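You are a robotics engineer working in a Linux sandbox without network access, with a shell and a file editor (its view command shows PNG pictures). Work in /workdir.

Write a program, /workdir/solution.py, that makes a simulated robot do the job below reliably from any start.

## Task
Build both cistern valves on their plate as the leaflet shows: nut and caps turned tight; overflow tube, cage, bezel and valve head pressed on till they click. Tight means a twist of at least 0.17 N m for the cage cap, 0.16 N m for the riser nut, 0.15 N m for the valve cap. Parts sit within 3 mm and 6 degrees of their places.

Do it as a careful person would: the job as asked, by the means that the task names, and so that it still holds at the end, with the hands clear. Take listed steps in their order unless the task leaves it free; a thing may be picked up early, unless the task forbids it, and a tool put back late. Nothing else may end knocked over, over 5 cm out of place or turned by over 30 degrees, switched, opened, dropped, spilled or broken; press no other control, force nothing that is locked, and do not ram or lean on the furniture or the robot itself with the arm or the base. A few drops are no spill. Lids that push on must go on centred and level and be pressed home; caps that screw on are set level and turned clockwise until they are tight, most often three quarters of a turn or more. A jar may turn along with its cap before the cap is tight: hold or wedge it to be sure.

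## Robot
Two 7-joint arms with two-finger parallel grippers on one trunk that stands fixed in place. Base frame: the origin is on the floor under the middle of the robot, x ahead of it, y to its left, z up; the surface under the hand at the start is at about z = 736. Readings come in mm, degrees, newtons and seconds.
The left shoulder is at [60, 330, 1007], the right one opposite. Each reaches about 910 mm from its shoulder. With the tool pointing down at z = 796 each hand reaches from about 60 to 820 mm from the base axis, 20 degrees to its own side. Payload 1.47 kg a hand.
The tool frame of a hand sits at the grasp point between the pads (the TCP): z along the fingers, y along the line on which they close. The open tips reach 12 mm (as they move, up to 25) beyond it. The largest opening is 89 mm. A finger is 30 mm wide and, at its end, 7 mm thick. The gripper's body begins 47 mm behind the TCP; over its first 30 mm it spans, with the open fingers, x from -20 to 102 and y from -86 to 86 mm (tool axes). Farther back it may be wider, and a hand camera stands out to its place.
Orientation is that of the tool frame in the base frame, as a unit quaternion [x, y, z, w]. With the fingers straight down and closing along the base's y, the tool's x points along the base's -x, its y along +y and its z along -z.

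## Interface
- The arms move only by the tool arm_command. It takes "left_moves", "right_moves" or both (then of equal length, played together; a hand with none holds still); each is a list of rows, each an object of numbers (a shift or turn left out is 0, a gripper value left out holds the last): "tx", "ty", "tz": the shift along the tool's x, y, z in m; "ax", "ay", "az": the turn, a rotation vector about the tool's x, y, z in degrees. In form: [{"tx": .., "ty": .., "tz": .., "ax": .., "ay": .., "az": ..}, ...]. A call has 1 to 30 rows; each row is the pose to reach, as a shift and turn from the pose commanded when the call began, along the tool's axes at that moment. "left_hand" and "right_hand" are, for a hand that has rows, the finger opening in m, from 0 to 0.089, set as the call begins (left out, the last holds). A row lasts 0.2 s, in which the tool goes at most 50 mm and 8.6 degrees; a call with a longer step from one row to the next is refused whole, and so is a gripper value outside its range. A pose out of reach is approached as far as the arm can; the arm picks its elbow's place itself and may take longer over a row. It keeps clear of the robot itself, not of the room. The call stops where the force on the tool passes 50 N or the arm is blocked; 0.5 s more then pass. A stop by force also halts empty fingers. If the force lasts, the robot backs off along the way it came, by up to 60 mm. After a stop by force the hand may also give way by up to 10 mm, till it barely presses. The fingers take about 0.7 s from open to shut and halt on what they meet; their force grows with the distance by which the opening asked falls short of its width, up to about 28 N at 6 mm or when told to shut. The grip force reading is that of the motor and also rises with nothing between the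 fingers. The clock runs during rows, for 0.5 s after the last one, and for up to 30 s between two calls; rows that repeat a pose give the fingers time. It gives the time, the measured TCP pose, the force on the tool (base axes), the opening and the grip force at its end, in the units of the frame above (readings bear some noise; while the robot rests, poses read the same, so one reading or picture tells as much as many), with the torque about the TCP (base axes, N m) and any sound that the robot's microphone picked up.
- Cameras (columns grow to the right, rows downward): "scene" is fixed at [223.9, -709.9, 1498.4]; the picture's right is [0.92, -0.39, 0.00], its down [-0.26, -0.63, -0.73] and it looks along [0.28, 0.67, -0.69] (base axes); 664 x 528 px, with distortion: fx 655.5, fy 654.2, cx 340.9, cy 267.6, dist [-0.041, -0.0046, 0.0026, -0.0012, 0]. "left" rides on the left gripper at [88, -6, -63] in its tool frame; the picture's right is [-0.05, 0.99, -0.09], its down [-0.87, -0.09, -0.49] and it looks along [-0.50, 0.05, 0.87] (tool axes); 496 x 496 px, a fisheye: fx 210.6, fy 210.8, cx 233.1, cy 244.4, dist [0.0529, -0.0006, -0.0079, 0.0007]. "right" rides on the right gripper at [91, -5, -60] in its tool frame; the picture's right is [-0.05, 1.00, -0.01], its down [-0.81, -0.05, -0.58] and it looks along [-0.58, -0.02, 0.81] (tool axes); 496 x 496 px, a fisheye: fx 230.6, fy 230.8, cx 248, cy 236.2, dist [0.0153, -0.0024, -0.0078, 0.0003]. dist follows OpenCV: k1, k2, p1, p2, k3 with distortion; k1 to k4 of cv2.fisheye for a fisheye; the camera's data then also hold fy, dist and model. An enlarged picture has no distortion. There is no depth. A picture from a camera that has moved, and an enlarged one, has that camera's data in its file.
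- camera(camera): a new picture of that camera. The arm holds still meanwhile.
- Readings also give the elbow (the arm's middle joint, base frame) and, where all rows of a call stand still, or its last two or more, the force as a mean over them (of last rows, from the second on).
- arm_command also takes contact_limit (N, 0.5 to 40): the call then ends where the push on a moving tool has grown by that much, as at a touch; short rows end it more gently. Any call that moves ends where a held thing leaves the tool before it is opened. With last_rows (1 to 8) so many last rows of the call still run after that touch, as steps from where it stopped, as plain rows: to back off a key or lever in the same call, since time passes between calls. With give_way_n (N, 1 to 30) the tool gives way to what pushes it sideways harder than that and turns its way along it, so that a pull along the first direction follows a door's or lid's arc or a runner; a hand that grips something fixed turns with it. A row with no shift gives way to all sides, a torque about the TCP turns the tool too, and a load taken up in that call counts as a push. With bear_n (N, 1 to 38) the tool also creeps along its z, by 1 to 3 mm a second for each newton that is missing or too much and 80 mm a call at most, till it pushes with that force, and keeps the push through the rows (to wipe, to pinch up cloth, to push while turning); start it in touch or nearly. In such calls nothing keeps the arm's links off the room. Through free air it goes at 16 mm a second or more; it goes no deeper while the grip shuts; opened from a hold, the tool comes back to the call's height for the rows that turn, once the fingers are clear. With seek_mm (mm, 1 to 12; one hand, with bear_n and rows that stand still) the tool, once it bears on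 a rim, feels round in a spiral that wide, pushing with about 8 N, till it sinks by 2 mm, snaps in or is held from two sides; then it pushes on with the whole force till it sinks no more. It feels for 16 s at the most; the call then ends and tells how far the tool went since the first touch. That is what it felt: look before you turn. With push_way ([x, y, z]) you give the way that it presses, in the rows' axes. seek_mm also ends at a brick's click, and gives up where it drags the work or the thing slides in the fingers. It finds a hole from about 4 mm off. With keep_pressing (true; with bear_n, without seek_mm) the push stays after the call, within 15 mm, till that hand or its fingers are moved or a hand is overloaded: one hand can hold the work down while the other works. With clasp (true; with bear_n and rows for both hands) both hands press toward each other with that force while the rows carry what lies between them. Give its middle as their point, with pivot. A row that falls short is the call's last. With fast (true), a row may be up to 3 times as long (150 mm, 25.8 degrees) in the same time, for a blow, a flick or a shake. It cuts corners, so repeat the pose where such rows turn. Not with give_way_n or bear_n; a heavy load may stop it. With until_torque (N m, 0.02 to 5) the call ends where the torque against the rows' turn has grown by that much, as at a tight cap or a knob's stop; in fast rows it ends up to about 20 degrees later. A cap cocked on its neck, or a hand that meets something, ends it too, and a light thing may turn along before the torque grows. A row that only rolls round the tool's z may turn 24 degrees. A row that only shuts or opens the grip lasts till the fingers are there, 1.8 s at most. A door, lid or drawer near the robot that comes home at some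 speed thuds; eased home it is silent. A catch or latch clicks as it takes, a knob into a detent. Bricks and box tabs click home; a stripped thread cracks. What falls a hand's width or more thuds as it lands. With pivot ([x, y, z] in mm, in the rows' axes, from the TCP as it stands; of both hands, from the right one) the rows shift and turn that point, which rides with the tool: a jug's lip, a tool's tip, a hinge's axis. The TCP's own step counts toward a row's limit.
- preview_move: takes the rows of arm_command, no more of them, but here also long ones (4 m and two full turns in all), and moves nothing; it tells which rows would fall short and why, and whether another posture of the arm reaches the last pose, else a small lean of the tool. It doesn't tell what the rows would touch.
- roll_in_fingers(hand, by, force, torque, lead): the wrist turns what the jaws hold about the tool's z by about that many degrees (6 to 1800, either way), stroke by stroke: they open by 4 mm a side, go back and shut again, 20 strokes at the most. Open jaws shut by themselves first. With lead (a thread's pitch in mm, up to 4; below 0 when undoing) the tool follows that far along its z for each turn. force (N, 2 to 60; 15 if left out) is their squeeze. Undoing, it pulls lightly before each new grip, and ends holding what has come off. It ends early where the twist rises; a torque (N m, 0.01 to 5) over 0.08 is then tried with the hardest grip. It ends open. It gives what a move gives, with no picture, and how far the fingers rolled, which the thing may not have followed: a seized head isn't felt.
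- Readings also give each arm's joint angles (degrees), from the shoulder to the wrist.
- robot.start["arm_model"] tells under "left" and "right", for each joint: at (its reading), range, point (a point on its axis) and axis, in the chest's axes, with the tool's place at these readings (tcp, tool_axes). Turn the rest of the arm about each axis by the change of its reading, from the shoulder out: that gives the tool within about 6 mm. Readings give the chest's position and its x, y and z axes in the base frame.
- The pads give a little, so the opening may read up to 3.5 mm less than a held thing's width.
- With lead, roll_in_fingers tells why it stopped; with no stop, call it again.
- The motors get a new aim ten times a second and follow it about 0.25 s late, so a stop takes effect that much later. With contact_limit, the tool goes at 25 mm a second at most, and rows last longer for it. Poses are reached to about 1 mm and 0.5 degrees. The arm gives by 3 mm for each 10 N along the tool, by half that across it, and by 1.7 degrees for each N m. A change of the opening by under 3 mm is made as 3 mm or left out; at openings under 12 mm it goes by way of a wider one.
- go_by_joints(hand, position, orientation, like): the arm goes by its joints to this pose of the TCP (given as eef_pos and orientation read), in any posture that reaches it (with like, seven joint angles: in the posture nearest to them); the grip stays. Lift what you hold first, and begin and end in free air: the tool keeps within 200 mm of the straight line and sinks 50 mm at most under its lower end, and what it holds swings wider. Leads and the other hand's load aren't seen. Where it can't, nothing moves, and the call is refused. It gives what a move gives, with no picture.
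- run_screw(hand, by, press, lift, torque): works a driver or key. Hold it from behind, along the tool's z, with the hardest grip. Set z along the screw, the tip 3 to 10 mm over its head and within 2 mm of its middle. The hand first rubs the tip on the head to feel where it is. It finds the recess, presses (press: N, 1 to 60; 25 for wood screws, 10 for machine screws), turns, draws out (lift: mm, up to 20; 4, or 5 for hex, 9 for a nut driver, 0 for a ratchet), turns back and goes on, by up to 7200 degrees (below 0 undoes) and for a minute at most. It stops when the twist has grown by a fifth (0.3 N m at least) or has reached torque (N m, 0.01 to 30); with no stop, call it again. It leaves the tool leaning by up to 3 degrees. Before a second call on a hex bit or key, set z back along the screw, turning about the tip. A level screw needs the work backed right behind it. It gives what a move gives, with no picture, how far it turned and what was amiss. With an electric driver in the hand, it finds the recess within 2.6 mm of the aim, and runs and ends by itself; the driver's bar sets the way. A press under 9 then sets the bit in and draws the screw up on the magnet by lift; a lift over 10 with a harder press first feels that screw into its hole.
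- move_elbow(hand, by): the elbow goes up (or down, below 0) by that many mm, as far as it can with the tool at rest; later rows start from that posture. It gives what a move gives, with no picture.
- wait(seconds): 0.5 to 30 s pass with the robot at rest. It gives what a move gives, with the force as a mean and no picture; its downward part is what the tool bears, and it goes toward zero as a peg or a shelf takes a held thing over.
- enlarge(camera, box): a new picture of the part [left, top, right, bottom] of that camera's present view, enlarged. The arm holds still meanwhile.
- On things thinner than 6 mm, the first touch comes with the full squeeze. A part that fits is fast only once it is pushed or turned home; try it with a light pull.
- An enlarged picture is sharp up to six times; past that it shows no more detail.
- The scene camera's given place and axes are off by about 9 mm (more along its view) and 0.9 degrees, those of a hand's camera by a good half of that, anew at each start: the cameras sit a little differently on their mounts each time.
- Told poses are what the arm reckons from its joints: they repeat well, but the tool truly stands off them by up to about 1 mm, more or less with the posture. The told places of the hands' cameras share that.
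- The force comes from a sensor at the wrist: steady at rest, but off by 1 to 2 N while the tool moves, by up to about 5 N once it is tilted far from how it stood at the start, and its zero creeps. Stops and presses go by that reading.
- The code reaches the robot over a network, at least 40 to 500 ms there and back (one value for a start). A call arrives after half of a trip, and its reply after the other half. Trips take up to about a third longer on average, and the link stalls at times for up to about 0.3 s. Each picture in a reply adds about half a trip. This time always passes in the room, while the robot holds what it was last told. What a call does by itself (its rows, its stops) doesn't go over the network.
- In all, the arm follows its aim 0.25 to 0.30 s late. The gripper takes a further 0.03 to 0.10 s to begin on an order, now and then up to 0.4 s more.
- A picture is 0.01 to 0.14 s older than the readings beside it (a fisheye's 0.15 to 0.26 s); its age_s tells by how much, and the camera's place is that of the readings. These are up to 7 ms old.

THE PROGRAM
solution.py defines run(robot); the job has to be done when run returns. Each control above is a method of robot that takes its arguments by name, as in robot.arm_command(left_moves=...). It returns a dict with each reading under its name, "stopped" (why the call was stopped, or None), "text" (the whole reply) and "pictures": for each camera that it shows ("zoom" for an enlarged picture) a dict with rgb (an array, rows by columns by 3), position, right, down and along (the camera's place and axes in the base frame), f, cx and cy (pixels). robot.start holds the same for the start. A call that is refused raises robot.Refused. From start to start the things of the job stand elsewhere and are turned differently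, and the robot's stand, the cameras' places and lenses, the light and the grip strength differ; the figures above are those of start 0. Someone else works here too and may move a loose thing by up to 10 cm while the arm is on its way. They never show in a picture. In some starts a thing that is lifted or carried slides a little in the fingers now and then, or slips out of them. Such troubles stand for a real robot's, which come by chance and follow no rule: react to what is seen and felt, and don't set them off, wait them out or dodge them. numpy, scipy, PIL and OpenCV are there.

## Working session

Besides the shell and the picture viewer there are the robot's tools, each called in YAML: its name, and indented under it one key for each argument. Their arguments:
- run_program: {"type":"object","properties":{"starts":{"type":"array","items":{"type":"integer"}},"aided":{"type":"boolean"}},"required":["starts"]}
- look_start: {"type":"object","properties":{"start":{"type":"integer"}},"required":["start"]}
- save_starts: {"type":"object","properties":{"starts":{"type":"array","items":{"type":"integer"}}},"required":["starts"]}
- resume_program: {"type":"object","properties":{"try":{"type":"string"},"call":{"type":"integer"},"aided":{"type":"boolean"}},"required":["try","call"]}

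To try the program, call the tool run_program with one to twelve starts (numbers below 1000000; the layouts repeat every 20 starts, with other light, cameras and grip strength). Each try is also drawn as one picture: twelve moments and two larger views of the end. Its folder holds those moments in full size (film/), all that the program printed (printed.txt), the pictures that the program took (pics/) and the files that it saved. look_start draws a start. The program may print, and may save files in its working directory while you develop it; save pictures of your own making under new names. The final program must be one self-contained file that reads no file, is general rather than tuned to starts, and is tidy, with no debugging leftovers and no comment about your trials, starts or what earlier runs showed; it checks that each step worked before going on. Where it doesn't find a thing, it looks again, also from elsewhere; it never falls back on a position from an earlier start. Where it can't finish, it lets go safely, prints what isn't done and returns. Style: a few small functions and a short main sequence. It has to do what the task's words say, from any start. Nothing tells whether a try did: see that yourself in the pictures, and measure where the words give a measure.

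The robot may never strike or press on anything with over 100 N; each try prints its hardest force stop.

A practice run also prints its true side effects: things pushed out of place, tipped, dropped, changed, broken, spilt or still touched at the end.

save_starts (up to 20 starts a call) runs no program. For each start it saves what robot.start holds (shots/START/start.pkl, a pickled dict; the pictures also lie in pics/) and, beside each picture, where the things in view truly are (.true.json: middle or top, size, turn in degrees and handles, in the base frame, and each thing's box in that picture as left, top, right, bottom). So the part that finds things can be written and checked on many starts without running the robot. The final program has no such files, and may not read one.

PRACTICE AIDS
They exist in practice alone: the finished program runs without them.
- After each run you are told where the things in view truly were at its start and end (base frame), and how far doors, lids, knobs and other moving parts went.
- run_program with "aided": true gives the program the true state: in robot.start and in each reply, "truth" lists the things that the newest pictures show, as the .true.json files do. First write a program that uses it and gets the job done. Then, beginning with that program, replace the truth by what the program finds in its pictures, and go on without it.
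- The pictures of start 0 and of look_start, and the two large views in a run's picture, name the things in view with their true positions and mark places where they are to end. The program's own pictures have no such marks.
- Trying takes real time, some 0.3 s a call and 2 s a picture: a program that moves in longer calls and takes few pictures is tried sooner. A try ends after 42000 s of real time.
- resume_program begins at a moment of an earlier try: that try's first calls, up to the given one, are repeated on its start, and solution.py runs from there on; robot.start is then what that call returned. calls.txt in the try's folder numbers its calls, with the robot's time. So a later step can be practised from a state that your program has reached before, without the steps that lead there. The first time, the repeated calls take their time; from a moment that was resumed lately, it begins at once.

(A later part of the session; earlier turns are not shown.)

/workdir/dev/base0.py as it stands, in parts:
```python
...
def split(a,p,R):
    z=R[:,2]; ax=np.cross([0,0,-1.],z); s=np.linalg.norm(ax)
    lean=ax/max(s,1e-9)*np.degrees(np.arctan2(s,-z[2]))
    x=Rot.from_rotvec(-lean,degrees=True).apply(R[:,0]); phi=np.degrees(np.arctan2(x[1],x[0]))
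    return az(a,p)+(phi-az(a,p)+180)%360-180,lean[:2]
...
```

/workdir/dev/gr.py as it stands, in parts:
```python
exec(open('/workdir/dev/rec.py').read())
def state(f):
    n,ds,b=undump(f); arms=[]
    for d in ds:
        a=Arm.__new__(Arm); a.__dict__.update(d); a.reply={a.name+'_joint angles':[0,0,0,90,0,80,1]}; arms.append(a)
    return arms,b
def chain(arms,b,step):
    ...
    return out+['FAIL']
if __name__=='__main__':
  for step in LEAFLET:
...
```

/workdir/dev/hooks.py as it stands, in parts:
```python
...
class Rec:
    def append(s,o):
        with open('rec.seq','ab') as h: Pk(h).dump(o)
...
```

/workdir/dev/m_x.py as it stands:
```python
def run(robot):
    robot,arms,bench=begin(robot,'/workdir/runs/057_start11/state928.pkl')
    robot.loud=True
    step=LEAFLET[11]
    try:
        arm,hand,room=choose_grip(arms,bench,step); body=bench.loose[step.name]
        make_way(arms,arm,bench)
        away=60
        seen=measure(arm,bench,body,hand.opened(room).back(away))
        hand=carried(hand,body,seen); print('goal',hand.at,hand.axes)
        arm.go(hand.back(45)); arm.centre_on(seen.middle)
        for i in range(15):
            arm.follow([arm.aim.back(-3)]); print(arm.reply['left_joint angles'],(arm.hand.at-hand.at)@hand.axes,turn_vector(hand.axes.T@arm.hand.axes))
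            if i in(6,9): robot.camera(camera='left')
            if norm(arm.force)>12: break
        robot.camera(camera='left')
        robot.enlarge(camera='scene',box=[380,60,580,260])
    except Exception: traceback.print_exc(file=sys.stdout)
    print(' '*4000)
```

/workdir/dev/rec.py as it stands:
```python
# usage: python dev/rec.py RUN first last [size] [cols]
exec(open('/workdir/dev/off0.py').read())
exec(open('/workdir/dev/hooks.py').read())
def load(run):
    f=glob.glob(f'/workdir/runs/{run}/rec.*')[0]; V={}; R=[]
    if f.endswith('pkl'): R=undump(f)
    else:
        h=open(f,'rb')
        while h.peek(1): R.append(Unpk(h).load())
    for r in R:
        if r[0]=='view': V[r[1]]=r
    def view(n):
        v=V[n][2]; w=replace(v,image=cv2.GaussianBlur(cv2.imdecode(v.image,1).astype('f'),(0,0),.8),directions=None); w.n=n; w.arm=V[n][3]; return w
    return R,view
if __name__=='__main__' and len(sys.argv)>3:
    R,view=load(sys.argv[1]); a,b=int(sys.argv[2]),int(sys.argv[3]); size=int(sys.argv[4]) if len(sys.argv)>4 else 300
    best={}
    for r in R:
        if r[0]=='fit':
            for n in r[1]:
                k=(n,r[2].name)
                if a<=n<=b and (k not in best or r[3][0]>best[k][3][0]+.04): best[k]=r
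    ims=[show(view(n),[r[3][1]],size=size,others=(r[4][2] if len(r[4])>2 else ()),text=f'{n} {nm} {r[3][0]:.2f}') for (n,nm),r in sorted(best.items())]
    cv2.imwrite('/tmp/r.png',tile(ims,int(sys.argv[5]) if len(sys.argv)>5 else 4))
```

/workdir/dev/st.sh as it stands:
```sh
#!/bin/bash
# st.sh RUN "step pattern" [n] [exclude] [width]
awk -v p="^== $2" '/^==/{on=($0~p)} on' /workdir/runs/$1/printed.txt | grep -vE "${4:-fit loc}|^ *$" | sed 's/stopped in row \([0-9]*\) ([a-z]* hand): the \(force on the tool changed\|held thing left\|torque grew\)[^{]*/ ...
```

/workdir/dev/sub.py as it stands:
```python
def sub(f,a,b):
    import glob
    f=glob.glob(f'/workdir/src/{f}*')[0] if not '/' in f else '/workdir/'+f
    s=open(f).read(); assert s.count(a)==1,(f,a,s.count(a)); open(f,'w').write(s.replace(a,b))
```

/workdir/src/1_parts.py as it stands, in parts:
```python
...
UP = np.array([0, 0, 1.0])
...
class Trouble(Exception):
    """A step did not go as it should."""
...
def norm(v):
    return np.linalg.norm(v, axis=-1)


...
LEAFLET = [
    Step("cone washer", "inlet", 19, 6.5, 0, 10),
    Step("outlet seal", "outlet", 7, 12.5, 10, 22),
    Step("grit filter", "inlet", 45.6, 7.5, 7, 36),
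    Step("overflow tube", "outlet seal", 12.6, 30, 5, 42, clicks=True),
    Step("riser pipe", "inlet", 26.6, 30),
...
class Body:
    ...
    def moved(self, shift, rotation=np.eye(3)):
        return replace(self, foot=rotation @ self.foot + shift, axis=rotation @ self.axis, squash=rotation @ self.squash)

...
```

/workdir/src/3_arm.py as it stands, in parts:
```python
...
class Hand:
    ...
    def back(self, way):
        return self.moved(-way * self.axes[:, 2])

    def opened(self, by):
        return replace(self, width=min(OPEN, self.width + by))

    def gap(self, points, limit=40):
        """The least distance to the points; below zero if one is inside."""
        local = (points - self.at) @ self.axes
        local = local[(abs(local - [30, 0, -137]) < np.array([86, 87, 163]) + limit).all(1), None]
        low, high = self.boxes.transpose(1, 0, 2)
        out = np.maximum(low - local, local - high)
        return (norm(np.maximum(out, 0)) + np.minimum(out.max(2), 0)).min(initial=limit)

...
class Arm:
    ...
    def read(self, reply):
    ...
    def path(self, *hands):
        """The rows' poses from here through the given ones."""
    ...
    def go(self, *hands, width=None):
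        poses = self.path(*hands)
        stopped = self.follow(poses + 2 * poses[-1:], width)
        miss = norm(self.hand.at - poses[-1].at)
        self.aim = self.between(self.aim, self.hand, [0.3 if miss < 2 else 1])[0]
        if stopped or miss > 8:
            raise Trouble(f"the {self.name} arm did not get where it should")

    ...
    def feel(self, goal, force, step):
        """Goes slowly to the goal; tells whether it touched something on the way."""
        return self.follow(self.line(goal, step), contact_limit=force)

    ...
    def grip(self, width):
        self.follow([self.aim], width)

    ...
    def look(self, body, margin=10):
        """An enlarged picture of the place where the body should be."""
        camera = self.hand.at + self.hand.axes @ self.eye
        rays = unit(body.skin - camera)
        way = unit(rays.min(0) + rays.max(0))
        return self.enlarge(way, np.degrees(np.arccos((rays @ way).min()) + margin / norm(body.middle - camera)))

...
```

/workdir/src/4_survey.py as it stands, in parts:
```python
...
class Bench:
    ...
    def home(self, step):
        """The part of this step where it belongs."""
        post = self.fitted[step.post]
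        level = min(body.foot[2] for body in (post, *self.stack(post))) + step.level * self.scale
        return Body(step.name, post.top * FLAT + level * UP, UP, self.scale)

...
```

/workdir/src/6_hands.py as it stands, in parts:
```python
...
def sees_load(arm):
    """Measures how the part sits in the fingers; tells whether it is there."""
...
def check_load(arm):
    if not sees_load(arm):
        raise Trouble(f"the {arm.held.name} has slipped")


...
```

resume_program:
  try: "057_start11"
  call: 928
  aided: true

```text
start 11: the program ran to its end; ended at 1466 s after 31 calls; force stops 0; side effects: outlet cage is still touched; picture: runs/058_start11/film.png
truly, at the start (base frame, mm): outlet seal middle [624.0, -248.0, 743.0], turned 52.0 degrees; half flush float middle [734.0, -292.0, 747.0], turned -180.0 degrees; float spacer middle [481.0, -298.0, 743.0], turned 149.0 degrees; full flush float middle [721.0, 165.0, 742.0], turned -80.0 degrees; ring button middle [483.0, 307.0, 746.0], turned 101.0 degrees; centre button middle [693.0, 300.0, 747.0], turned -57.0 degrees; cone washer middle [516.0, -39.0, 738.0], turned 32.0 degrees; grit filter middle [700.0, -51.0, 745.0], turned 26.0 degrees; riser pipe middle [741.0, -115.0, 780.0], turned -112.0 degrees; float stop middle [435.0, -379.0, 741.0], turned -82.0 degrees; fill float middle [416.0, -446.0, 754.0], turned 95.0 degrees; diaphragm middle [812.0, 395.0, 742.0], turned 98.0 degrees; overflow tube middle [505.0, 31.0, 751.0], turned 131.0 degrees; valve cage middle [889.0, 180.0, 768.0], turned -78.0 degrees; cage cap middle [567.0, 233.0, 746.0], turned -138.0 degrees; button bezel middle [527.0, -96.0, 748.0], turned -168.0 degrees
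truly, at the end (base frame, mm): outlet seal middle [638.0, -27.0, 760.0], turned 7.0 degrees; half flush float middle [638.0, -27.0, 799.0], turned 151.0 degrees; float spacer middle [638.0, -27.0, 821.0], turned 149.0 degrees; full flush float middle [638.0, -27.0, 838.0], turned -80.0 degrees; ring button middle [483.0, 307.0, 746.0], turned 101.0 degrees; centre button middle [693.0, 300.0, 747.0], turned -57.0 degrees; riser pipe middle [623.0, -154.0, 817.0], turned -128.0 degrees; float stop middle [623.0, -154.0, 786.0], turned -127.0 degrees; fill float middle [623.0, -154.0, 813.0], turned -145.0 degrees; diaphragm middle [812.0, 395.0, 742.0], turned 98.0 degrees; overflow tube middle [638.0, -27.0, 810.0], turned 113.0 degrees; valve cage middle [902.0, 172.0, 768.0], turned -79.0 degrees; cage cap middle [567.0, 233.0, 746.0], turned -138.0 degrees; button bezel middle [527.0, -96.0, 748.0], turned -168.0 degrees; riser nut middle [623.0, -155.0, 767.0], turned 35.0 degrees; valve head middle [729.0, -478.0, 749.0], turned 39.0 degrees
```

```bash
cd /workdir && grep -v "fit loc" runs/058_start11/printed.txt | tail -42 | cut -c1-170 | sed 's/  */ /g'; ls runs/058_start11/pics; python - <<'E'
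import cv2,glob,numpy as np
f=sorted(glob.glob('/workdir/runs/058_start11/pics/*.png'))[-4:]
ims=[cv2.resize(cv2.imread(x),(496,496)) for x in f]
cv2.imwrite('/tmp/r.png',np.vstack([np.hstack(ims[:2]),np.hstack(ims[2:])]))
E
```

```text
 #929 1423s arm_ r {'right_hand': 0.088} 13 [420.8, -548.7, 995.3] F [-0.3, 0.0, -0.2] M [-0.01, -0.02, 0.02] w 87.6 0.0 
 #930 1425s arm_ r {} 3 [444.1, -565.5, 1113.5] F [-0.3, 0.6, 0.0] M [-0.09, -0.03, 0.01] w 87.6 0.0 
 #931 untwist right [-31.4, -4.7, 0.2, 98.0, 0.1, 86.8, 0.1] None
 #932 1432s arm_ r {} 6 [420.1, -550.2, 992.5] F [0.1, 0.4, 0.4] M [-0.07, 0.04, 0.01] w 87.6 0.1 
 #933 1433s arm_ r {} 3 [420.0, -550.1, 993.6] F [0.0, 0.1, 0.1] M [-0.01, 0.02, 0.01] w 87.6 0.1 
 #934 1438s arm_ l {'left_hand': 0.058} 20 [895.6, 233.2, 994.2] F [-0.3, -0.9, 0.3] M [0.11, 0.0, 0.11] w 58.0 0.1 
 #935 1440s arm_ l {} 4 [895.4, 233.7, 994.9] F [-0.4, -1.0, 0.4] M [0.13, 0.0, 0.12] w 58.0 0.0 
 #937 1442s arm_ l {'left_hand': 0.058} 3 [847.1, 196.0, 994.7] F [-0.3, -1.1, 0.4] M [0.14, 0.01, 0.13] w 58.0 0.0 
 #938 1445s arm_ l {} 6 [846.7, 195.7, 819.8] F [-0.2, -1.5, 0.2] M [0.17, 0.01, 0.15] w 58.0 0.0 
 measure valve cage left 0.50 col 0.4 [-1.37 -0.56 0.43]
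goal [881.06 168.35 783.92] [[-0.26 -0.78 0.56]
 [-0.89 -0.03 -0.46]
 [ 0.38 -0.62 -0.69]]
 #940 1448s arm_ l {} 3 [856.3, 188.7, 809.6] F [-0.3, -1.2, 0.5] M [0.15, 0.03, 0.13] w 58.0 0.1 
 #941 1449s arm_ l {} 1 [856.3, 188.9, 809.7] F [-0.2, -1.1, 0.4] M [0.13, 0.03, 0.11] w 58.0 0.0 
 #942 1450s arm_ l {} 1 [856.2, 188.9, 809.6] F [-0.2, -1.2, 0.5] M [0.15, 0.03, 0.13] w 58.0 0.0 
 #943 1451s arm_ l {} 1 [855.6, 188.9, 809.9] F [-0.2, -1.3, 0.4] M [0.15, 0.03, 0.13] w 58.0 0.1 
 #944 1452s arm_ l {} 1 [856.6, 187.4, 807.0] F [-0.4, -1.2, 0.5] M [0.14, 0.02, 0.13] w 58.0 0.0 
[-2.3, 62.9, 17.3, 64.7, 39.2, 19.5, -130.9] [ 0.46 1.02 -41.96] [-0.03 0.14 -0.08]
 #945 1454s arm_ l {} 1 [858.5, 186.1, 805.2] F [-0.3, -1.1, 0.5] M [0.15, 0.03, 0.12] w 58.0 0.1 
[-2.0, 63.6, 17.1, 63.7, 39.0, 19.7, -130.5] [ 0.42 0.68 -39.06] [-0.03 0.14 -0.08]
 #946 1454s arm_ l {} 1 [860.4, 184.7, 802.8] F [-0.3, -1.1, 0.4] M [0.14, 0.01, 0.13] w 58.0 0.1 
[-1.7, 64.3, 16.9, 62.7, 38.7, 19.9, -130.2] [ 0.23 0.73 -35.7 ] [-0.09 -0. 0.04]
 #947 1456s arm_ l {} 1 [862.2, 183.6, 801.3] F [-0.3, -1.0, 0.6] M [0.14, 0.03, 0.12] w 58.0 0.1 
[-1.3, 65.0, 16.6, 61.7, 38.5, 20.1, -129.8] [ 0.16 0.28 -33.15] [-0.09 -0. 0.04]
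 #948 1456s arm_ l {} 1 [863.8, 181.9, 799.3] F [-0.3, -1.0, 0.5] M [0.14, 0.02, 0.12] w 58.0 0.0 
[-1.0, 65.7, 16.4, 60.6, 38.2, 20.3, -129.4] [ 0.47 0.32 -30.09] [ 0.04 0.06 -0.03]
 #949 1458s arm_ l {} 1 [865.6, 180.8, 798.9] F [-0.6, -1.4, 3.0] M [0.25, 0.07, 0.18] w 58.0 0.0 
[-0.6, 66.3, 16.1, 59.6, 37.9, 20.6, -128.8] [ 0.81 -0.81 -28.3 ] [-0.09 -0. 0.04]
 #950 1459s arm_ l {} 1 [867.0, 180.4, 798.5] F [-2.0, 0.0, 5.5] M [0.29, 0.07, 0.18] w 58.0 0.1 
[-0.3, 66.7, 15.7, 59.0, 37.6, 20.7, -128.4] [ 0.64 -1.64 -27.05] [-0.03 -0.23 0.14]
 #952 1460s arm_ l {} 1 [869.4, 179.2, 798.3] F [-2.1, 0.1, 7.1] M [0.35, 0.1, 0.17] w 58.0 0.1 
[0.1, 67.3, 15.4, 57.8, 37.4, 20.9, -127.9] [ 0.99 -3.36 -25.01] [ 0.24 -0.33 0.15]
 #953 1461s arm_ l {} 1 [871.0, 178.3, 798.3] F [-2.7, 0.1, 8.8] M [0.4, 0.14, 0.2] w 58.0 0.1 
[0.3, 67.8, 15.2, 57.0, 37.1, 21.1, -127.5] [ 1.37 -4.59 -23.7 ] [ 0.3 -0.41 0.2 ]
 #954 1462s arm_ l {} 1 [873.5, 177.1, 798.1] F [-3.3, 0.6, 11.1] M [0.45, 0.19, 0.19] w 58.0 0.1 
[0.8, 68.6, 14.7, 55.6, 36.7, 21.5, -126.7] [ 1.69 -6.38 -21.6 ] [ 0.37 -0.49 0.24]
 #956 1464s arm_ l {} 1 [875.5, 176.2, 798.2] F [-3.5, 1.1, 11.3] M [0.44, 0.17, 0.19] w 58.0 0.1 
[1.1, 69.1, 14.4, 54.6, 36.4, 21.7, -126.3] [ 2. -7.98 -20.13] [ 0.44 -0.57 0.29]
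 #957 1465s arm_ l {} 1 [877.7, 175.2, 798.0] F [-4.2, 1.3, 14.1] M [0.55, 0.21, 0.2] w 58.0 0.2 
[1.5, 69.8, 14.1, 53.3, 36.0, 22.1, -125.6] [ 2.22 -9.55 -18.29] [ 0.51 -0.65 0.33]
 
1001_zoom.json
1001_zoom.png
1013_left.json
1013_left.png
1017_left.json
1017_left.png
1020_left.json
1020_left.png
1021_zoom.json
1021_zoom.png
989_zoom.json
989_zoom.png
998_zoom.json
998_zoom.png
```

View /tmp/r.png

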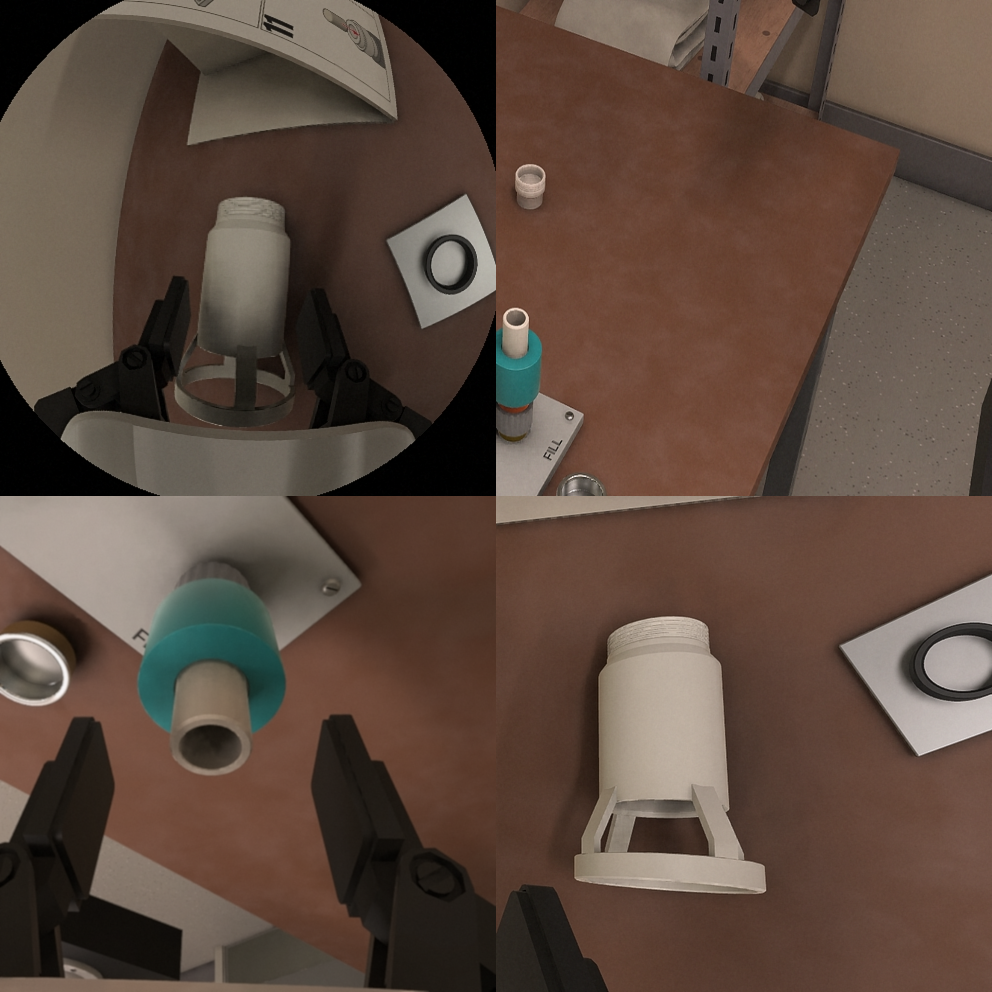

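```bash
cd /workdir && python - <<'E'
import sys; sys.path.insert(0,'dev')
from sub import sub
sub('6_','''        for arm, (room, extra) in itertools.product(arms, ((22, 0), (14, 2), (7, 12)) * bool(hand.width)):
''','''        rooms = [(room, extra) for room, extra in ((22, 0), (14, 2), (7, 12)) if hand.width and
                 (body.upright or all(hand.opened(room).back(way).gap(body.skin) > 2 for way in range(0, 60, 10)))]
        for arm, (room, extra) in itertools.product(arms, rooms):
''')
sub('6_','''        arm.feel(arm.aim.back(15 - away), 4, 3)
''','''        if arm.feel(arm.aim.back(15 - away), 4, 3) and norm(arm.hand.at - hand.at) > 8:
            arm.go(hand.back(away))
            raise Trouble(f"something is in the way to the {body.name}")
''')
E
cat > /tmp/t.py <<'E'
exec(open('/workdir/dev/gr.py').read().split("if __name__")[0].replace("exec(open('/workdir/dev/rec.py').read())","exec(open('/workdir/dev/rec.py').read().split('if __name__')[0])"))
arms,bench=state('/workdir/runs/057_start11/state928.pkl')
print(chain(arms,bench,LEAFLET[11]))
E
python /tmp/t.py; dev/st.sh 057_start3 "valve cage" 70 "fit loc|^stock 7" 200
```

```text
['l lean47 room7 w51 >tilt102 lean46 6s', 'r lean47 room22 w51 >tilt0 lean55 7s', 'r lean0 room22 w51', 'OK']
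== valve cage at call 1034 1769s
 grip left [477.47 476.04 776.9] [-10.36 -46.34 -31.71] w 52.9 22
 measure valve cage left 0.61 col 0.4 [-0.97 3.33 -0.04]
 #1050 1804s arm_ l {'left_hand': 0.0} 1 [481.0 475.5 767.4] F [-0.5 0.1 0.7] M [0.07 0.01 0.0] w 52.9 27.4 
 close valve cage 52.9 -0.0
 LOAD valve cage left 0.51 [-0.1 0.41 -0.06]
 held [73.28 -0.08 63.4] [-46.96 0.05] [([0.3 -0.1 9.2] 102)]
 spot [508.37 507.97 835.73] [-55.01 2.04 66.16]
 #1056 1822s arm_ l {'contact_limit': 3} 22 [508.6 508.2 826.6] F [-0.8 0.4 0.8] M [0.13 0.01 0.03] w 52.9 27.5 row17 force on the tool changed 
 grip left [507.95 498.41 838.02] [0. -0. -0.6] w 52.9 22
 #1061 untwist left [-15.4 -4.8 -4.6 98.7 -0.3 86.3 0.3] None
 measure valve cage left 0.71 col 1.5 [0.53 0.24 -0.54]
 #1075 1860s arm_ l {'left_hand': 0.0} 1 [508.8 498.3 828.7] F [-0.7 0.1 0.3] M [0.0 -0.12 -0.03] w 52.9 27.8 
 close valve cage 52.9 -0.0
 LOAD valve cage left 0.66 [0.45 -0.3 0.23]
 held [-0.77 0.43 98.57] [0.14 -0.11] [([0.3 0.1 9.7] 0)]
 measure seat left 0.59 [-1.22 1.16 -0.93]
 LOAD valve cage left 0.61 [-0.13 -0.08 0.01]
 held [-0.84 0.29 98.56] [0.21 -0.09] [([-0.1 -0.3 9.2] 0)]
 lower #1106 [-4. 114.18 7.99 2.] 117.0<0.1> 115.5<0.3> 114.3<0.5> 114.1<1.2> 112.9<0.6> 111.7<0.2> 111.9<0.2> 110.2<0.9> 10.2<0.7> 10.1<0.8> 8.6<0.7> 7.5<0.4> 7.4<0.9> 5.7<0.3> 4.9<0.2> 3.7<0.3> 3.4<
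 press #1115 [28. 853.67] 859.2:7(3) 859.2:10(3) 859.1:14(5) 859.1:18(5) 859.1:19(4) 858.9:22(5) 858.0:24(3) 854.1:20(2) 854.6:2(1) drift [0.5 -0.2]
 put_on valve cage [1.01 -0.39 -3.06] low -4.0 rise 114.2
 after 0.33 col 1.0 [0.11 0.11 2.15] left valve cage
At the valve cage: the valve cage is not on its valve.
 after 0.32 col 1.0 [0.01 0.05 2.24] left valve cage
stock 8 level 739.3 scale 1.058 valve head [258. 186. 754.]; ring button [439. 330. 751.]; valve cap [595. -256. 748.]; diaphragm [518. -148. 747.]; centre button [490. -98. 753.]; cage cap [445. -185
 grip left [431.59 172.55 848.67] [0. 0. -27.04] w 52.9 22
 measure valve cage left 0.16 col 0.7 [0.03 0.06 0.22]
At the valve cage: the valve cage is not where it was.
At the valve cage: the valve cage is nowhere to be seen.
 after 0.33 col 1.0 [0.01 0.55 2.18] left valve cage
stock 8 level 739.3 scale 1.058 valve head [258. 186. 754.]; ring button [439. 330. 751.]; valve cap [595. -256. 748.]; diaphragm [518. -148. 747.]; centre button [490. -98. 753.]; cage cap [445. -185
At the valve cage: no way to take the valve cage.
At the valve cage: the valve cage is nowhere to be seen.
 after 0.36 col 0.9 [0.01 0.11 2.31] left valve cage
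 TRUE valve cage [465.0 131.0 814.0] yaw 43.0 tilt 0 levels [1.96 119.12]
 after 0.37 col 0.9 [0.21 0.19 2.25] left valve cage
 TRUE valve cage [465.0 131.0 814.0] yaw 43.0 tilt 0 levels [1.96 119.12]
 lower #1434 [-6. 0. -2.] 2.6<0.3> 1.8<0.3> 0.7<0.9> -0.2<0.4> -0.3<0.5>2(0) -0.4<0.2>4(1) end [0.19 0.03]
 #1441 2545s arm_ l {} 1 [463.1 132.8 899.4] F [-3.2 0.2 4.6] M [0.1 -0.14 -0.03] w 30.5 0.1 row1 held thing left {'heard': 'snap'}
 press #1442 [46. 903.53] 909.1:7(2) 909.0:9(2) 908.9:12(2) 909.0:15(4) 908.9:18(4) 907.7:20(6) 908.3:5(3)snap 908.0:4(1) drift [-0.8 0.3]
 #1444 2549s arm_ l {'left_hand': 0.0854} 1 [465.2 131.6 939.6] F [-1.2 -0.6 -0.1] M [0.12 -0.18 -0.02] w 85.6 0.1 
```

```bash
cd /workdir && dev/st.sh 057_start12 "cone washer" 200 "fit loc|^stock|arm_ . \{'left|arm_ . \{'right|contact_limit|press" 150 | head -70
```

```text
== cone washer at call 125 174s
 grip right [388.16 -162.08 767.21] [0. -0. -7.1] w 28.7 22
 measure cone washer right 0.83 col 0.5 [-0.03 -0.16 -0.]
 TOUCH cone washer right 0.12 table 0.54
 close cone washer 28.7 -1.4
 LOAD cone washer right 0.79 [-0.26 0.67 -0.85]
 held [0.38 -0.29 26.96] [0.04 0.08] [([-0.1 1.2 0.3] 0)]
 measure inlet right 0.85 [0.31 -0.51 -0.86]
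 LOAD cone washer right 0.10 [-0.02 -0.08 0.05]
 held [0.38 -0.29 26.96] [0.04 0.08] [([93.6 120.8 87.9] 0)]
At the cone washer: the cone washer has slipped.
 LOAD cone washer right 0.10 [0.06 -0.07 0.05]
 held [0.38 -0.29 26.96] [0.04 0.08] [([93.6 120.8 87.9] 0)]
 after 0.57 col 6.5 [0.59 -0.13 -4.19] right cone washer
 grip right [386.4 -159.27 767.53] [0. 0. -7.61] w 28.7 22
 measure cone washer right 0.73 col 0.4 [-0.21 -0.24 -0.67]
 TOUCH cone washer right 0.27 table 0.34
 close cone washer 28.7 -1.2
 close cone washer 28.7 -1.4
 LOAD cone washer right 0.26 [0.04 0.15 -10.11]
 held [-0.21 0. 26.62] [0.11 0.] [([-0.1 -0.1 30.5] 0)]
At the cone washer: the cone washer has slipped.
 LOAD cone washer right 0.13 [0.06 0. 4.45]
 held [-0.21 0. 26.62] [0.11 0.] [([-0.1 -0.1 30.5] 0)]
 grip right [386.67 -158.55 766.78] [0. -0. -7.69] w 28.7 22
 measure cone washer right 0.78 col 0.6 [-0.16 -0.87 0.63]
 TOUCH cone washer right -0.38 table 0.24
 close cone washer 28.7 -1.2
 close cone washer 28.7 -1.2
 LOAD cone washer right 0.27 [-0.04 0.26 -10.26]
 held [0.41 -0. 26.82] [-0.13 0.] [([-0.9 0.2 29.8] 0)]
At the cone washer: the cone washer has slipped.
 LOAD cone washer right 0.13 [0.04 0.21 6.81]
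 held [0.41 -0. 26.82] [-0.13 0.] [([-0.9 0.2 29.8] 0)]
 grip right [386.89 -157.87 766.65] [0. -0. -7.77] w 28.7 22
 measure cone washer right 0.84 col 0.4 [0.15 0.04 0.93]
 TOUCH cone washer right -0.45 table 0.34
 close cone washer 28.7 -1.2
 close cone washer 28.7 -1.2
 LOAD cone washer right 0.77 [-0.26 0.35 -0.64]
 held [0.6 -0.27 27.35] [-0.33 0.04] [([0.3 0.3 0.2] 0)]
 #257 357s arm_ r {} 6 [411.0 -86.5 875.4] F [-0.2 -0.1 0.1] M [0.0 -0.02 0.0] w 26.9 0.0 {'heard': 'thud'}
 measure inlet right 0.87 [0.57 -0.64 -1.33]
 LOAD cone washer right 0.11 [-0.14 -0.05 0.04]
 held [0.6 -0.27 27.35] [-0.33 0.04] [([91.2 119.8 87.1] 0)]
At the cone washer: the cone washer has slipped.
 LOAD cone washer right 0.11 [-0.21 -0.07 0.07]
 held [0.6 -0.27 27.35] [-0.33 0.04] [([91.2 119.8 87.1] 0)]
 after 0.55 col 8.4 [0.55 0.01 -4.73] right cone washer
 grip right [389.6 -157.93 767.43] [0. 0. -7.57] w 28.7 22
 measure cone washer right 0.79 col 0.6 [0.15 0.33 -0.97]
 TOUCH cone washer right 0.58 table 0.24
 close cone washer 28.7 -3.5
 close cone washer 28.7 -1.4
 LOAD cone washer right 0.79 [-0.04 0.22 -0.67]
 held [-0.02 -0.05 27.79] [-0.05 0.03] [([-0.3 0.9 21.2] 0)]
 measure inlet right 0.88 [0.61 -0.62 -0.75]
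 LOAD cone washer right 0.15 [-0.46 -0.05 0.05]
 held [-0.02 -0.05 27.79] [-0.05 0.03] [([90.1 120.3 87.3] 0)]
At the cone washer: the cone washer has slipped.
 LOAD cone washer right 0.14 [-0.41 -0.05 0.04]
 held [-0.02 -0.05 27.79] [-0.05 0.03] [([90.1 120.3 87.3] 0)]
 after 0.61 col 7.2 [0.49 -0.01 -4.13] right cone washer
 grip right [389.41 -157.76 767.79] [0. -0. -7.6] w 28.7 22
 measure cone washer right 0.84 col 0.3 [0.43 0.23 -0.54]
 TOUCH cone washer right -0.32 table 0.14
 close cone washer 28.7 -1.2
 close cone washer 28.7 -1.8
 LOAD cone washer right 0.79 [-0.19 -0.13 -0.36]
 held [-0.14 -0.18 26.98] [-0.03 -0.04] [([-0.4 -0.1 -0.4] 0)]
```

```bash
cd /workdir && cat > /tmp/t.py <<'E'
import glob,re,collections
A=collections.defaultdict(list);L=collections.defaultdict(list);M=collections.defaultdict(list)
for d in sorted(glob.glob('runs/05[47]_*')):
    T=open(d+'/printed.txt',errors='ignore').read().split('\n'); s=d.split('start')[1]
    for i,l in enumerate(T):
        m=re.match(r' after ([\d.]+) col ([\d.]+) .*\] (left|right) (.*)',l)
        if m: A[m[4]].append(float(m[1])-.03*float(m[2])**2)
        m=re.match(r'  LOAD (.*) (left|right) ([\d.]+)',l)
        if m: L[m[1]].append(float(m[3]))
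        m=re.match(r'  measure (.*) (left|right) ([\d.]+)( col)?',l)
        if m: M[m[1]+(' (table)' if m[4] else ' (post)')].append(float(m[3]))
        if l.startswith('  close cone') and not 'close' in ''.join(T[i+1:i+4]): print(s,T[i-1].split(' w ')[1],l[20:],end=' | ')
print()
for n,D in(('after',A),('load',L),('meas',M)):
    print(n)
    for k,v in D.items():
        v=sorted(v)
        if v[0]<.5: print('  ',k,len(v),' '.join('%.2f'%x for x in v[:9]),'med %.2f'%v[len(v)//2])
E
python /tmp/t.py
```

```text
10 26.4 1.1   28.2 -1.8 | 11 27.6 1.1   29.4 -1.8 | 2 29.7 1.3   31.1 -1.4 | 5 29.2 1.2   31.0 -1.8 | 6 29.6 0.7   30.9 -1.3 | 6 29.6 1.1   30.9 -1.3 | 7 29.6 1.5   31.2 -1.6 | 8 29.1 1.7   30.8 -1.7 | 9 27.6 0.9   28.9 -1.3 | 0 25.9 1.1   27.7 -1.8 | 1 27.1 1.7   28.9 -1.8 | 11 27.6 1.3   29.4 -1.8 | 12 27.3 1.7   28.7 -1.4 | 12 27.3 1.2   28.7 -1.4 | 12 27.5 1.8   28.7 -1.2 | 12 27.5 1.5   28.7 -1.2 | 12 27.3 0.7   28.7 -1.4 | 12 26.9 1.3   28.7 -1.8 | 13 27.0 0.9   28.6 -1.6 | 3 29.2 0.4   30.5 -1.3 | 4 27.3 0.7   28.5 -1.2 | 6 29.3 1.1   30.8 -1.5 | 
after
   cone washer 25 -1.57 -0.95 -0.70 -0.61 -0.61 -0.59 -0.51 0.45 0.65 med 0.73
   outlet seal 16 0.05 0.57 0.62 0.69 0.72 0.73 0.76 0.77 0.79 med 0.79
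   overflow tube 15 0.46 0.49 0.71 0.72 0.73 0.75 0.77 0.78 0.78 med 0.78
   valve cage 20 0.16 0.16 0.20 0.22 0.29 0.30 0.30 0.34 0.35 med 0.46
   valve cap 24 0.45 0.74 0.75 0.75 0.76 0.76 0.76 0.76 0.77 med 0.77
   centre button 11 0.46 0.49 0.55 0.58 0.59 0.59 0.60 0.63 0.64 med 0.59
load
   cone washer 47 0.10 0.10 0.11 0.11 0.13 0.13 0.14 0.15 0.24 med 0.77
   outlet seal 50 0.20 0.20 0.22 0.22 0.64 0.65 0.66 0.70 0.70 med 0.76
   overflow tube 50 0.07 0.50 0.56 0.59 0.60 0.60 0.61 0.61 0.62 med 0.66
   riser nut 33 0.45 0.75 0.78 0.80 0.80 0.81 0.81 0.82 0.82 med 0.84
   float stop 33 0.04 0.82 0.82 0.82 0.82 0.83 0.83 0.84 0.84 med 0.85
   valve cage 68 0.08 0.10 0.10 0.20 0.21 0.25 0.25 0.26 0.26 med 0.56
   centre button 32 0.01 0.53 0.58 0.60 0.61 0.62 0.66 0.66 0.67 med 0.71
meas
   cone washer (table) 22 0.43 0.73 0.76 0.78 0.79 0.79 0.79 0.79 0.82 med 0.82
   outlet seal (table) 35 0.41 0.50 0.64 0.65 0.71 0.71 0.74 0.75 0.76 med 0.78
   outlet (table) 14 0.14 0.24 0.31 0.32 0.33 0.35 0.35 0.38 0.38 med 0.38
   overflow tube (table) 55 0.46 0.56 0.56 0.56 0.57 0.57 0.58 0.59 0.60 med 0.64
   full flush float (table) 16 0.05 0.61 0.66 0.71 0.72 0.74 0.76 0.77 0.84 med 0.84
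   fill float (table) 16 0.08 0.59 0.67 0.72 0.78 0.81 0.81 0.82 0.83 med 0.83
   valve cage (table) 54 0.07 0.08 0.10 0.16 0.21 0.22 0.46 0.51 0.54 med 0.63
   seat (post) 7 0.40 0.54 0.55 0.57 0.57 0.57 0.59 med 0.57
```

```bash
cd /workdir && for r in 057_start6 057_start13 057_start12; do dev/st.sh $r "valve cage" 14 "^stock|lower" 170; done; grep -B2 "after.*valve cage" runs/057_start3/printed.txt | grep "fit loc" | cut -c1-60 | head -1
```

```text
== valve cage at call 919 1373s
 grip left [861.81 340.35 778.7] [-13.58 -29.55 -24.98] w 53.5 22
 fit loc [927 924] 0.62 valve cage [785.27 374.22 787.46] ax[0.89 -0.4 -0.22] s1.071 [-1.83 0.08 -0.66]
 fit loc [927 924] 0.50 valve cage [784.62 374.07 784.88] ax[0.9 -0.4 -0.18] s1.071 [-1.76 -0.39 1.07]
 fit loc [927 924] 0.44 valve cage [786.52 373.7 789.61] ax[0.88 -0.4 -0.25] s1.071 [-1.58 0.01 -2.76]
 fit loc [927 924] 0.31 valve cage [785.8 374.79 781.23] ax[0.9 -0.42 -0.11] s1.071 [-0.13 0.12 1.78]
 fit loc [927 924] 0.27 valve cage [788.59 372.77 795.21] ax[0.86 -0.39 -0.33] s1.071 [-0.77 -0.34 -1.31]
 measure valve cage left 0.62 col 1.0 [0.76 -1.66 -0.66]
 #930 1400s arm_ l {'left_hand': 0.0} 1 [860.4 340.1 782.5] F [0.2 -0.8 0.4] M [0.16 0.04 0.06] w 53.6 27.8 
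 close valve cage 53.5 0.1
 fit loc [932] 0.26 valve cage [784.79 375.25 816.78] ax[0.88 -0.41 -0.21] s1.071 [0.21 0.39 -0.17]
 LOAD valve cage left 0.26 [-0.44 0. -0.17]
 held [-64.58 0. -52.22] [40.6 -0.] [([-0.8 0.1 -5.6] 102)]
At the valve cage: the valve cage has slipped.
== valve cage at call 1153 1443s
 grip left [726.34 481.21 777.74] [23.91 -22. 33.81] w 49.6 22
 fit loc [1161 1158] 0.56 valve cage [675.54 428.22 786.42] ax[0.67 0.71 -0.22] s0.992 [-1.07 -0.1 1.76]
 fit loc [1161 1158] 0.43 valve cage [674.2 426.53 786.43] ax[0.68 0.72 -0.16] s0.992 [-1.9 -1.25 5.76]
 fit loc [1161 1158] 0.48 valve cage [675.66 428.35 787.42] ax[0.67 0.71 -0.24] s0.992 [-1.63 -0.71 -1.18]
 fit loc [1161 1158] 0.26 valve cage [675.81 427.46 776.09] ax[0.68 0.73 -0.07] s0.992 [0.03 0.02 -0.56]
 fit loc [1161 1158] 0.28 valve cage [677.49 430.15 791.69] ax[0.65 0.69 -0.32] s0.992 [-0.69 0.15 -0.76]
 measure valve cage left 0.56 col 0.5 [-0.71 -0.8 1.76]
 #1164 1468s arm_ l {'left_hand': 0.0} 1 [725.5 480.3 780.3] F [-0.9 -0.1 0.8] M [-0.03 -0.06 -0.02] w 49.8 27.8 
 close valve cage 49.6 0.2
 fit loc [1166] 0.25 valve cage [675.55 426.66 816.5] ax[0.66 0.71 -0.22] s0.992 [-0.03 -0.94 -0.12]
 LOAD valve cage left 0.25 [0.62 -0.71 -0.12]
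 held [-57.48 -0. -44.2] [40.6 0.] [([-0.6 -0.1 -0.4] 102)]
At the valve cage: the valve cage has slipped.
== valve cage at call 1165 1569s
 grip left [605.45 339.18 834.24] [-0. 0. -0.96] w 49.8 22
 fit loc [1171 1168] 0.69 valve cage [605.48 339.86 740.24] ax[0. 0.] s0.996 [0.02 0.68 0.65]
 measure valve cage left 0.69 col 1.1 [-0.68 0.05 0.65]
 #1174 1586s arm_ l {'left_hand': 0.0} 1 [605.9 339.8 834.9] F [-0.1 0.1 1.2] M [0.01 -0.04 0.03] w 49.6 28.0 
 close valve cage 49.8 -0.2
 fit loc [1176] 0.63 valve cage [605.23 339.79 770.85] ax[0.05 0.07] s0.996 [-0.44 0.49 0.11]
 LOAD valve cage left 0.63 [-0.51 -0.42 0.11]
 held [-0.68 -0.49 94.16] [-0.07 -0.07] [([-0.7 0.9 0.2] 0)]
 #1177 1590s arm_ l {} 16 [545.4 280.9 883.4] F [-0.4 0.3 1.4] M [-0.02 -0.08 0.03] w 0.0 22.0 row6 held thing left 
At the valve cage: the left arm was stopped on its way.
 fit loc [1178] 0.10 valve cage [544.74 281.75 788.83] ax[0.01 -0.36] s0.996 [-0.08 0.08 -0.02]
 LOAD valve cage left 0.10 [-0.07 -0.09 -0.02]
 held [-0.68 -0.49 94.16] [-0.07 -0.07] [([-29.2 -50.4 42.2] 4)]
  fit loc [1120] 0.33 valve cage [464.8  131.86 761.26] ax[-
```

```bash
cd /workdir && python dev/rec.py 057_start6 932 932 480 1 && cp /tmp/r.png /tmp/a1.png && python dev/rec.py 057_start13 1166 1166 480 1 && cp /tmp/r.png /tmp/a2.png && python dev/rec.py 057_start3 1120 1120 480 1 && cp /tmp/r.png /tmp/a3.png && python -c "
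import cv2,numpy as np
cv2.imwrite('/tmp/r.png',np.hstack([cv2.imread(f'/tmp/a{i}.png') for i in (1,2,3)]))"
```

```text
(no output)
```

View /tmp/r.png

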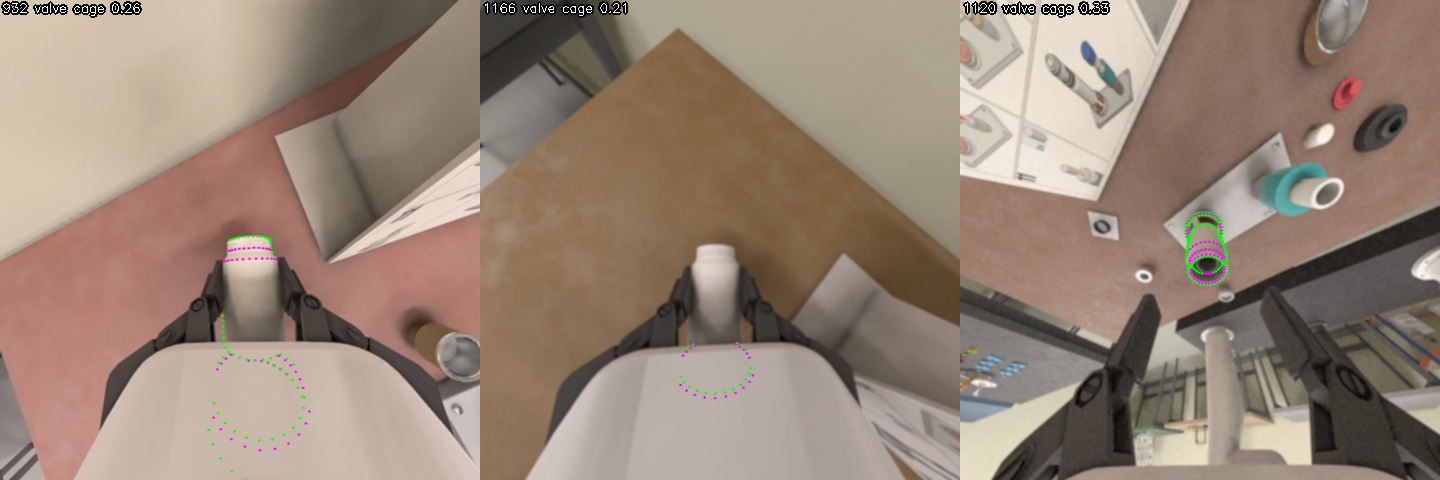

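```bash
cd /workdir && python - <<'E'
import sys; sys.path.insert(0,'dev')
from sub import sub
sub('7_','''    view = arm.look(home.moved(rise / 2 * UP), 6 + rise / 3)
''','''    span = np.clip(120 - home.height, 10, rise)
    view = arm.look(home.moved(span / 2 * UP), 6 + span / 3)
''')
sub('6_','''    arm.go(arm.aim.moved(30 * UP))
    check_load(arm)
    return True
''','''    arm.go(arm.aim.moved(30 * UP))
    if not (sees_load(arm) or arm.gripping):
        raise Trouble(f"the {body.name} did not come along")
    return True
''')
sub('6_','''def check_load(arm):
    if not sees_load(arm):
        raise Trouble(f"the {arm.held.name} has slipped")


''','')
sub('7_','''    check_load(arm)
''','''    if not sees_load(arm):
        raise Trouble(f"the {step.name} has slipped")
''')
sub('6_','''        arm.grip(width - squeeze if squeeze else 0)''','''        arm.grip(width - squeeze - 0.3 if squeeze else 0)''')
sub('6_','''< 0.3 * squeeze + tries / 8:''','''< 0.15 * squeeze + tries / 20:''')
sub('1_','''"cone washer": 1.8,''','''"cone washer": 1.85,''')
E
dev/st.sh 057_start13 "riser nut" 60 "fit loc|arm_|held" 200 | cut -c1-200 | sed -n '1,16p;36,60p'; dev/st.sh 057_start13 "cage cap" 50 "fit loc|held|until_torque" 200
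```

```text
== riser nut at call 496 626s
 grip right [755.24 -187.71 780.06] [-0. -0. -1.57] w 38.8 22
 measure riser nut right 0.76 col 0.7 [-0.41 -0.86 0.28]
 press #509 [2. 755.43] 761.0:3(2) 761.0:1(1) drift [0.2 0.]
 TOUCH riser nut right -0.38 table 0.29
 close riser nut 38.8 -0.4
 LOAD riser nut right 0.85 [-0.55 0.16 -0.1]
 measure riser pipe right 0.85 [0.9 0.26 -0.27]
 LOAD riser nut right 0.81 [0.64 -0.24 0.11]
 lower #538 [21. 105.14 85.7 13.] 107.5<0.6> 106.8<0.1> 105.4<0.5> 105.5<0.4> 104.4<1.2> 103.4<0.3> 102.2<0.7> 101.2<0.5> 87.6<0.2> 87.3<0.2> 87.3<0.2> 86.0<0.1> 84.8<0.2> 83.7<0.1> 82.6<0.2> 81.9<0.6
 put_on riser nut [0.07 0.59 20.93] low 21.0 rise 105.1
 after 0.65 col 0.3 [-0.71 0.44 14.48] right riser nut
 strokes right [25.71 30.64 105.04] 170
 24:0.06(2,4) 48:0.04(2,5) 72:0.09(3,5) 96:0.03(3,7) 120:0.03(2,6) 144:0.04(2,6) 168:0.04(5,6) 170:-0.01(5,6)
 24:0.06(1,4) 48:0.06(1,4) 72:0.06(2,7) 96:-0.02(1,5) 120:0.06(1,8) 144:0.05(1,7) 168:-0.03(1,6) 170:-0.01(3,7)
 24:0.07(2,4) 48:0.04(4,6) 72:0.06(0,4) 96:0.08(2,6) 120:0.03(3,6) 144:0.01(3,7) 168:0.05(6,6) 170:0.06(4,6)
== cage cap at call 1297 1646s
 grip right [668.31 -242.74 771.74] [-0. 0. 1.84] w 49.5 22
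 measure cage cap right 0.80 col 0.9 [-0.58 -0.71 0.1]
 #1308 1669s arm_ r {'contact_limit': 3} 11 [667.6 -242.0 759.4] F [-0.8 -0.8 0.0] M [0.1 -0.13 -0.01] w 71.4 0.3 row10 force on the tool changed 
 press #1310 [2. 752.32] 758.1:3(2) 758.1:0(1) drift [0.1 0.]
 TOUCH cage cap right -0.17 table 0.00
 #1312 1674s arm_ r {'right_hand': 0.0} 1 [667.3 -242.1 772.9] F [-0.7 -0.8 -0.4] M [0.12 -0.13 -0.01] w 48.6 28.1 
 close cage cap 49.5 -0.9
 LOAD cage cap right 0.84 [0.07 -0.56 -0.44]
 spot [388.47 -29.49 772.08] [-0.34 0.48 7.19]
 #1317 1686s arm_ r {'contact_limit': 3} 22 [388.9 -28.6 773.1] F [-1.0 -1.1 0.3] M [0.15 -0.17 -0.01] w 48.6 27.6 row18 force on the tool changed 
 grip left [388.46 -29.17 771.67] [0. -0. -2.44] w 49.5 22
 measure cage cap left 0.67 col 0.4 [-0.72 -0.48 0.29]
 #1330 1715s arm_ l {'contact_limit': 3} 11 [389.1 -28.4 759.6] F [0.4 0.7 -0.2] M [-0.1 0.03 0.01] w 71.4 0.1 row9 force on the tool changed 
 press #1332 [2. 752.44] 758.3:4(2) 758.5:1(1) drift [-0.2 -0.1]
 TOUCH cage cap left 0.11 table 0.40
 #1339 1724s arm_ l {'left_hand': 0.0} 1 [389.1 -28.2 773.0] F [0.3 0.6 -0.3] M [-0.11 0.05 0.01] w 49.8 27.8 
 close cage cap 49.5 0.3
 LOAD cage cap left 0.80 [-0.6 -0.32 -0.73]
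 measure valve cage left 0.67 [0.15 -0.01 -0.72]
 LOAD cage cap left 0.81 [0.37 -0.05 -0.07]
 #1360 1745s arm_ l {'contact_limit': 3} 1 [551.4 165.4 901.9] F [0.2 0.4 -0.3] M [-0.09 0.06 0.0] w 49.8 27.5 row1 force on the tool changed 
 lower #1360 [-4. 10.41 10.41 4.] 12.7<0.4> 11.8<0.7> 10.6<0.3> 9.5<0.3> 9.6<0.6> 8.4<0.4> 7.1<0.1> 7.2<0.1> 5.9<0.6>0(1) 4.6<0.6> 4.0<0.2> end [-0.23 -0.03]
 press #1363 [4. 892.94] 900.9:3(2) 900.8:7(4) 900.9:-0(1) drift [0. 0.]
 put_on cage cap [-0.21 -0.04 4.01] low -4.0 rise 10.4
 after 0.82 col 0.2 [-0.49 0.21 3.56] left cage cap
 TRUE cage cap [551.0 165.0 882.0] yaw 137.0 tilt 0 levels [120.97 145.17]
 strokes left [0. 0. 88.48] 180
 24:0.03(3,5) 48:0.05(3,7) 72:0.03(2,6) 96:0.05(1,6) 120:0.04(5,9) 144:0.04(1,8) 168:0.03(2,8) 180:0.02(2,8)
 24:0.03(2,4) 48:0.04(3,6) 72:0.04(3,6) 96:0.05(1,7) 120:0.05(1,6) 144:0.05(1,7) 168:0.03(1,7) 180:0.02(1,9)
 144:0.05(1,7)
At the cage cap: a snap fit came loose.
 after 0.81 col 0.1 [-0.29 0.09 0.81] left cage cap
 TRUE cage cap [550.0 165.0 879.0] yaw -6.0 tilt 0 levels [117.95 142.14]
 after 0.81 col 0.3 [-0.32 0.1 0.86] left cage cap
 TRUE cage cap [550.0 165.0 879.0] yaw -6.0 tilt 0 levels [117.95 142.14]
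 #1427 untwist left [9.8 -4.5 9.4 96.6 0.5 88.0 -0.3] None
 #1431 1847s arm_ l {'left_hand': 0.0516} 1 [542.6 166.9 823.8] F [1.1 2.0 -0.5] M [-0.2 0.02 -0.26] w 51.7 0.1 
 #1432 1848s arm_ l {'left_hand': 0.0486} 1 [542.6 166.9 823.8] F [1.3 2.2 -0.6] M [-0.22 0.02 -0.26] w 49.8 2.4 
 #1433 1848s arm_ l {'left_hand': 0.0} 1 [542.5 166.9 823.8] F [1.0 2.3 -0.5] M [-0.24 0.02 -0.27] w 49.8 25.9 
 #1438 1853s arm_ l {} 1 [542.7 167.2 823.7] F [-1.8 2.8 17.9] M [0.02 0.13 -0.23] w 49.8 25.9 {'heard': 'snap'}
 press #1439 [36. 815.97] 822.8:3(3) 822.8:8(2) 822.7:12(3) 822.7:17(3) 822.7:18(3)snap 822.8:-1(2) drift [0.3 0.2]
 #1440 1855s arm_ l {'left_hand': 0.0636} 1 [543.1 167.1 824.0] F [1.0 2.0 -0.6] M [-0.2 0.01 -0.26] w 63.5 0.1 
 strokes left [0. 0. 88.48] 180
 24:0.05(1,2) 48:0.07(3,7) 72:0.06(3,6) 96:0.05(2,7) 120:0.06(2,8) 144:0.05(3,6) 168:0.07(3,6) 180:0.08(1,7)
 27:0.07(1,0) 29:0.80(2,4)
 after 0.79 col 0.5 [-0.54 -0.29 -0.39] left cage cap
 TRUE cage cap [551.0 165.0 878.0] yaw 147.0 tilt 0 levels [116.94 141.13]
```

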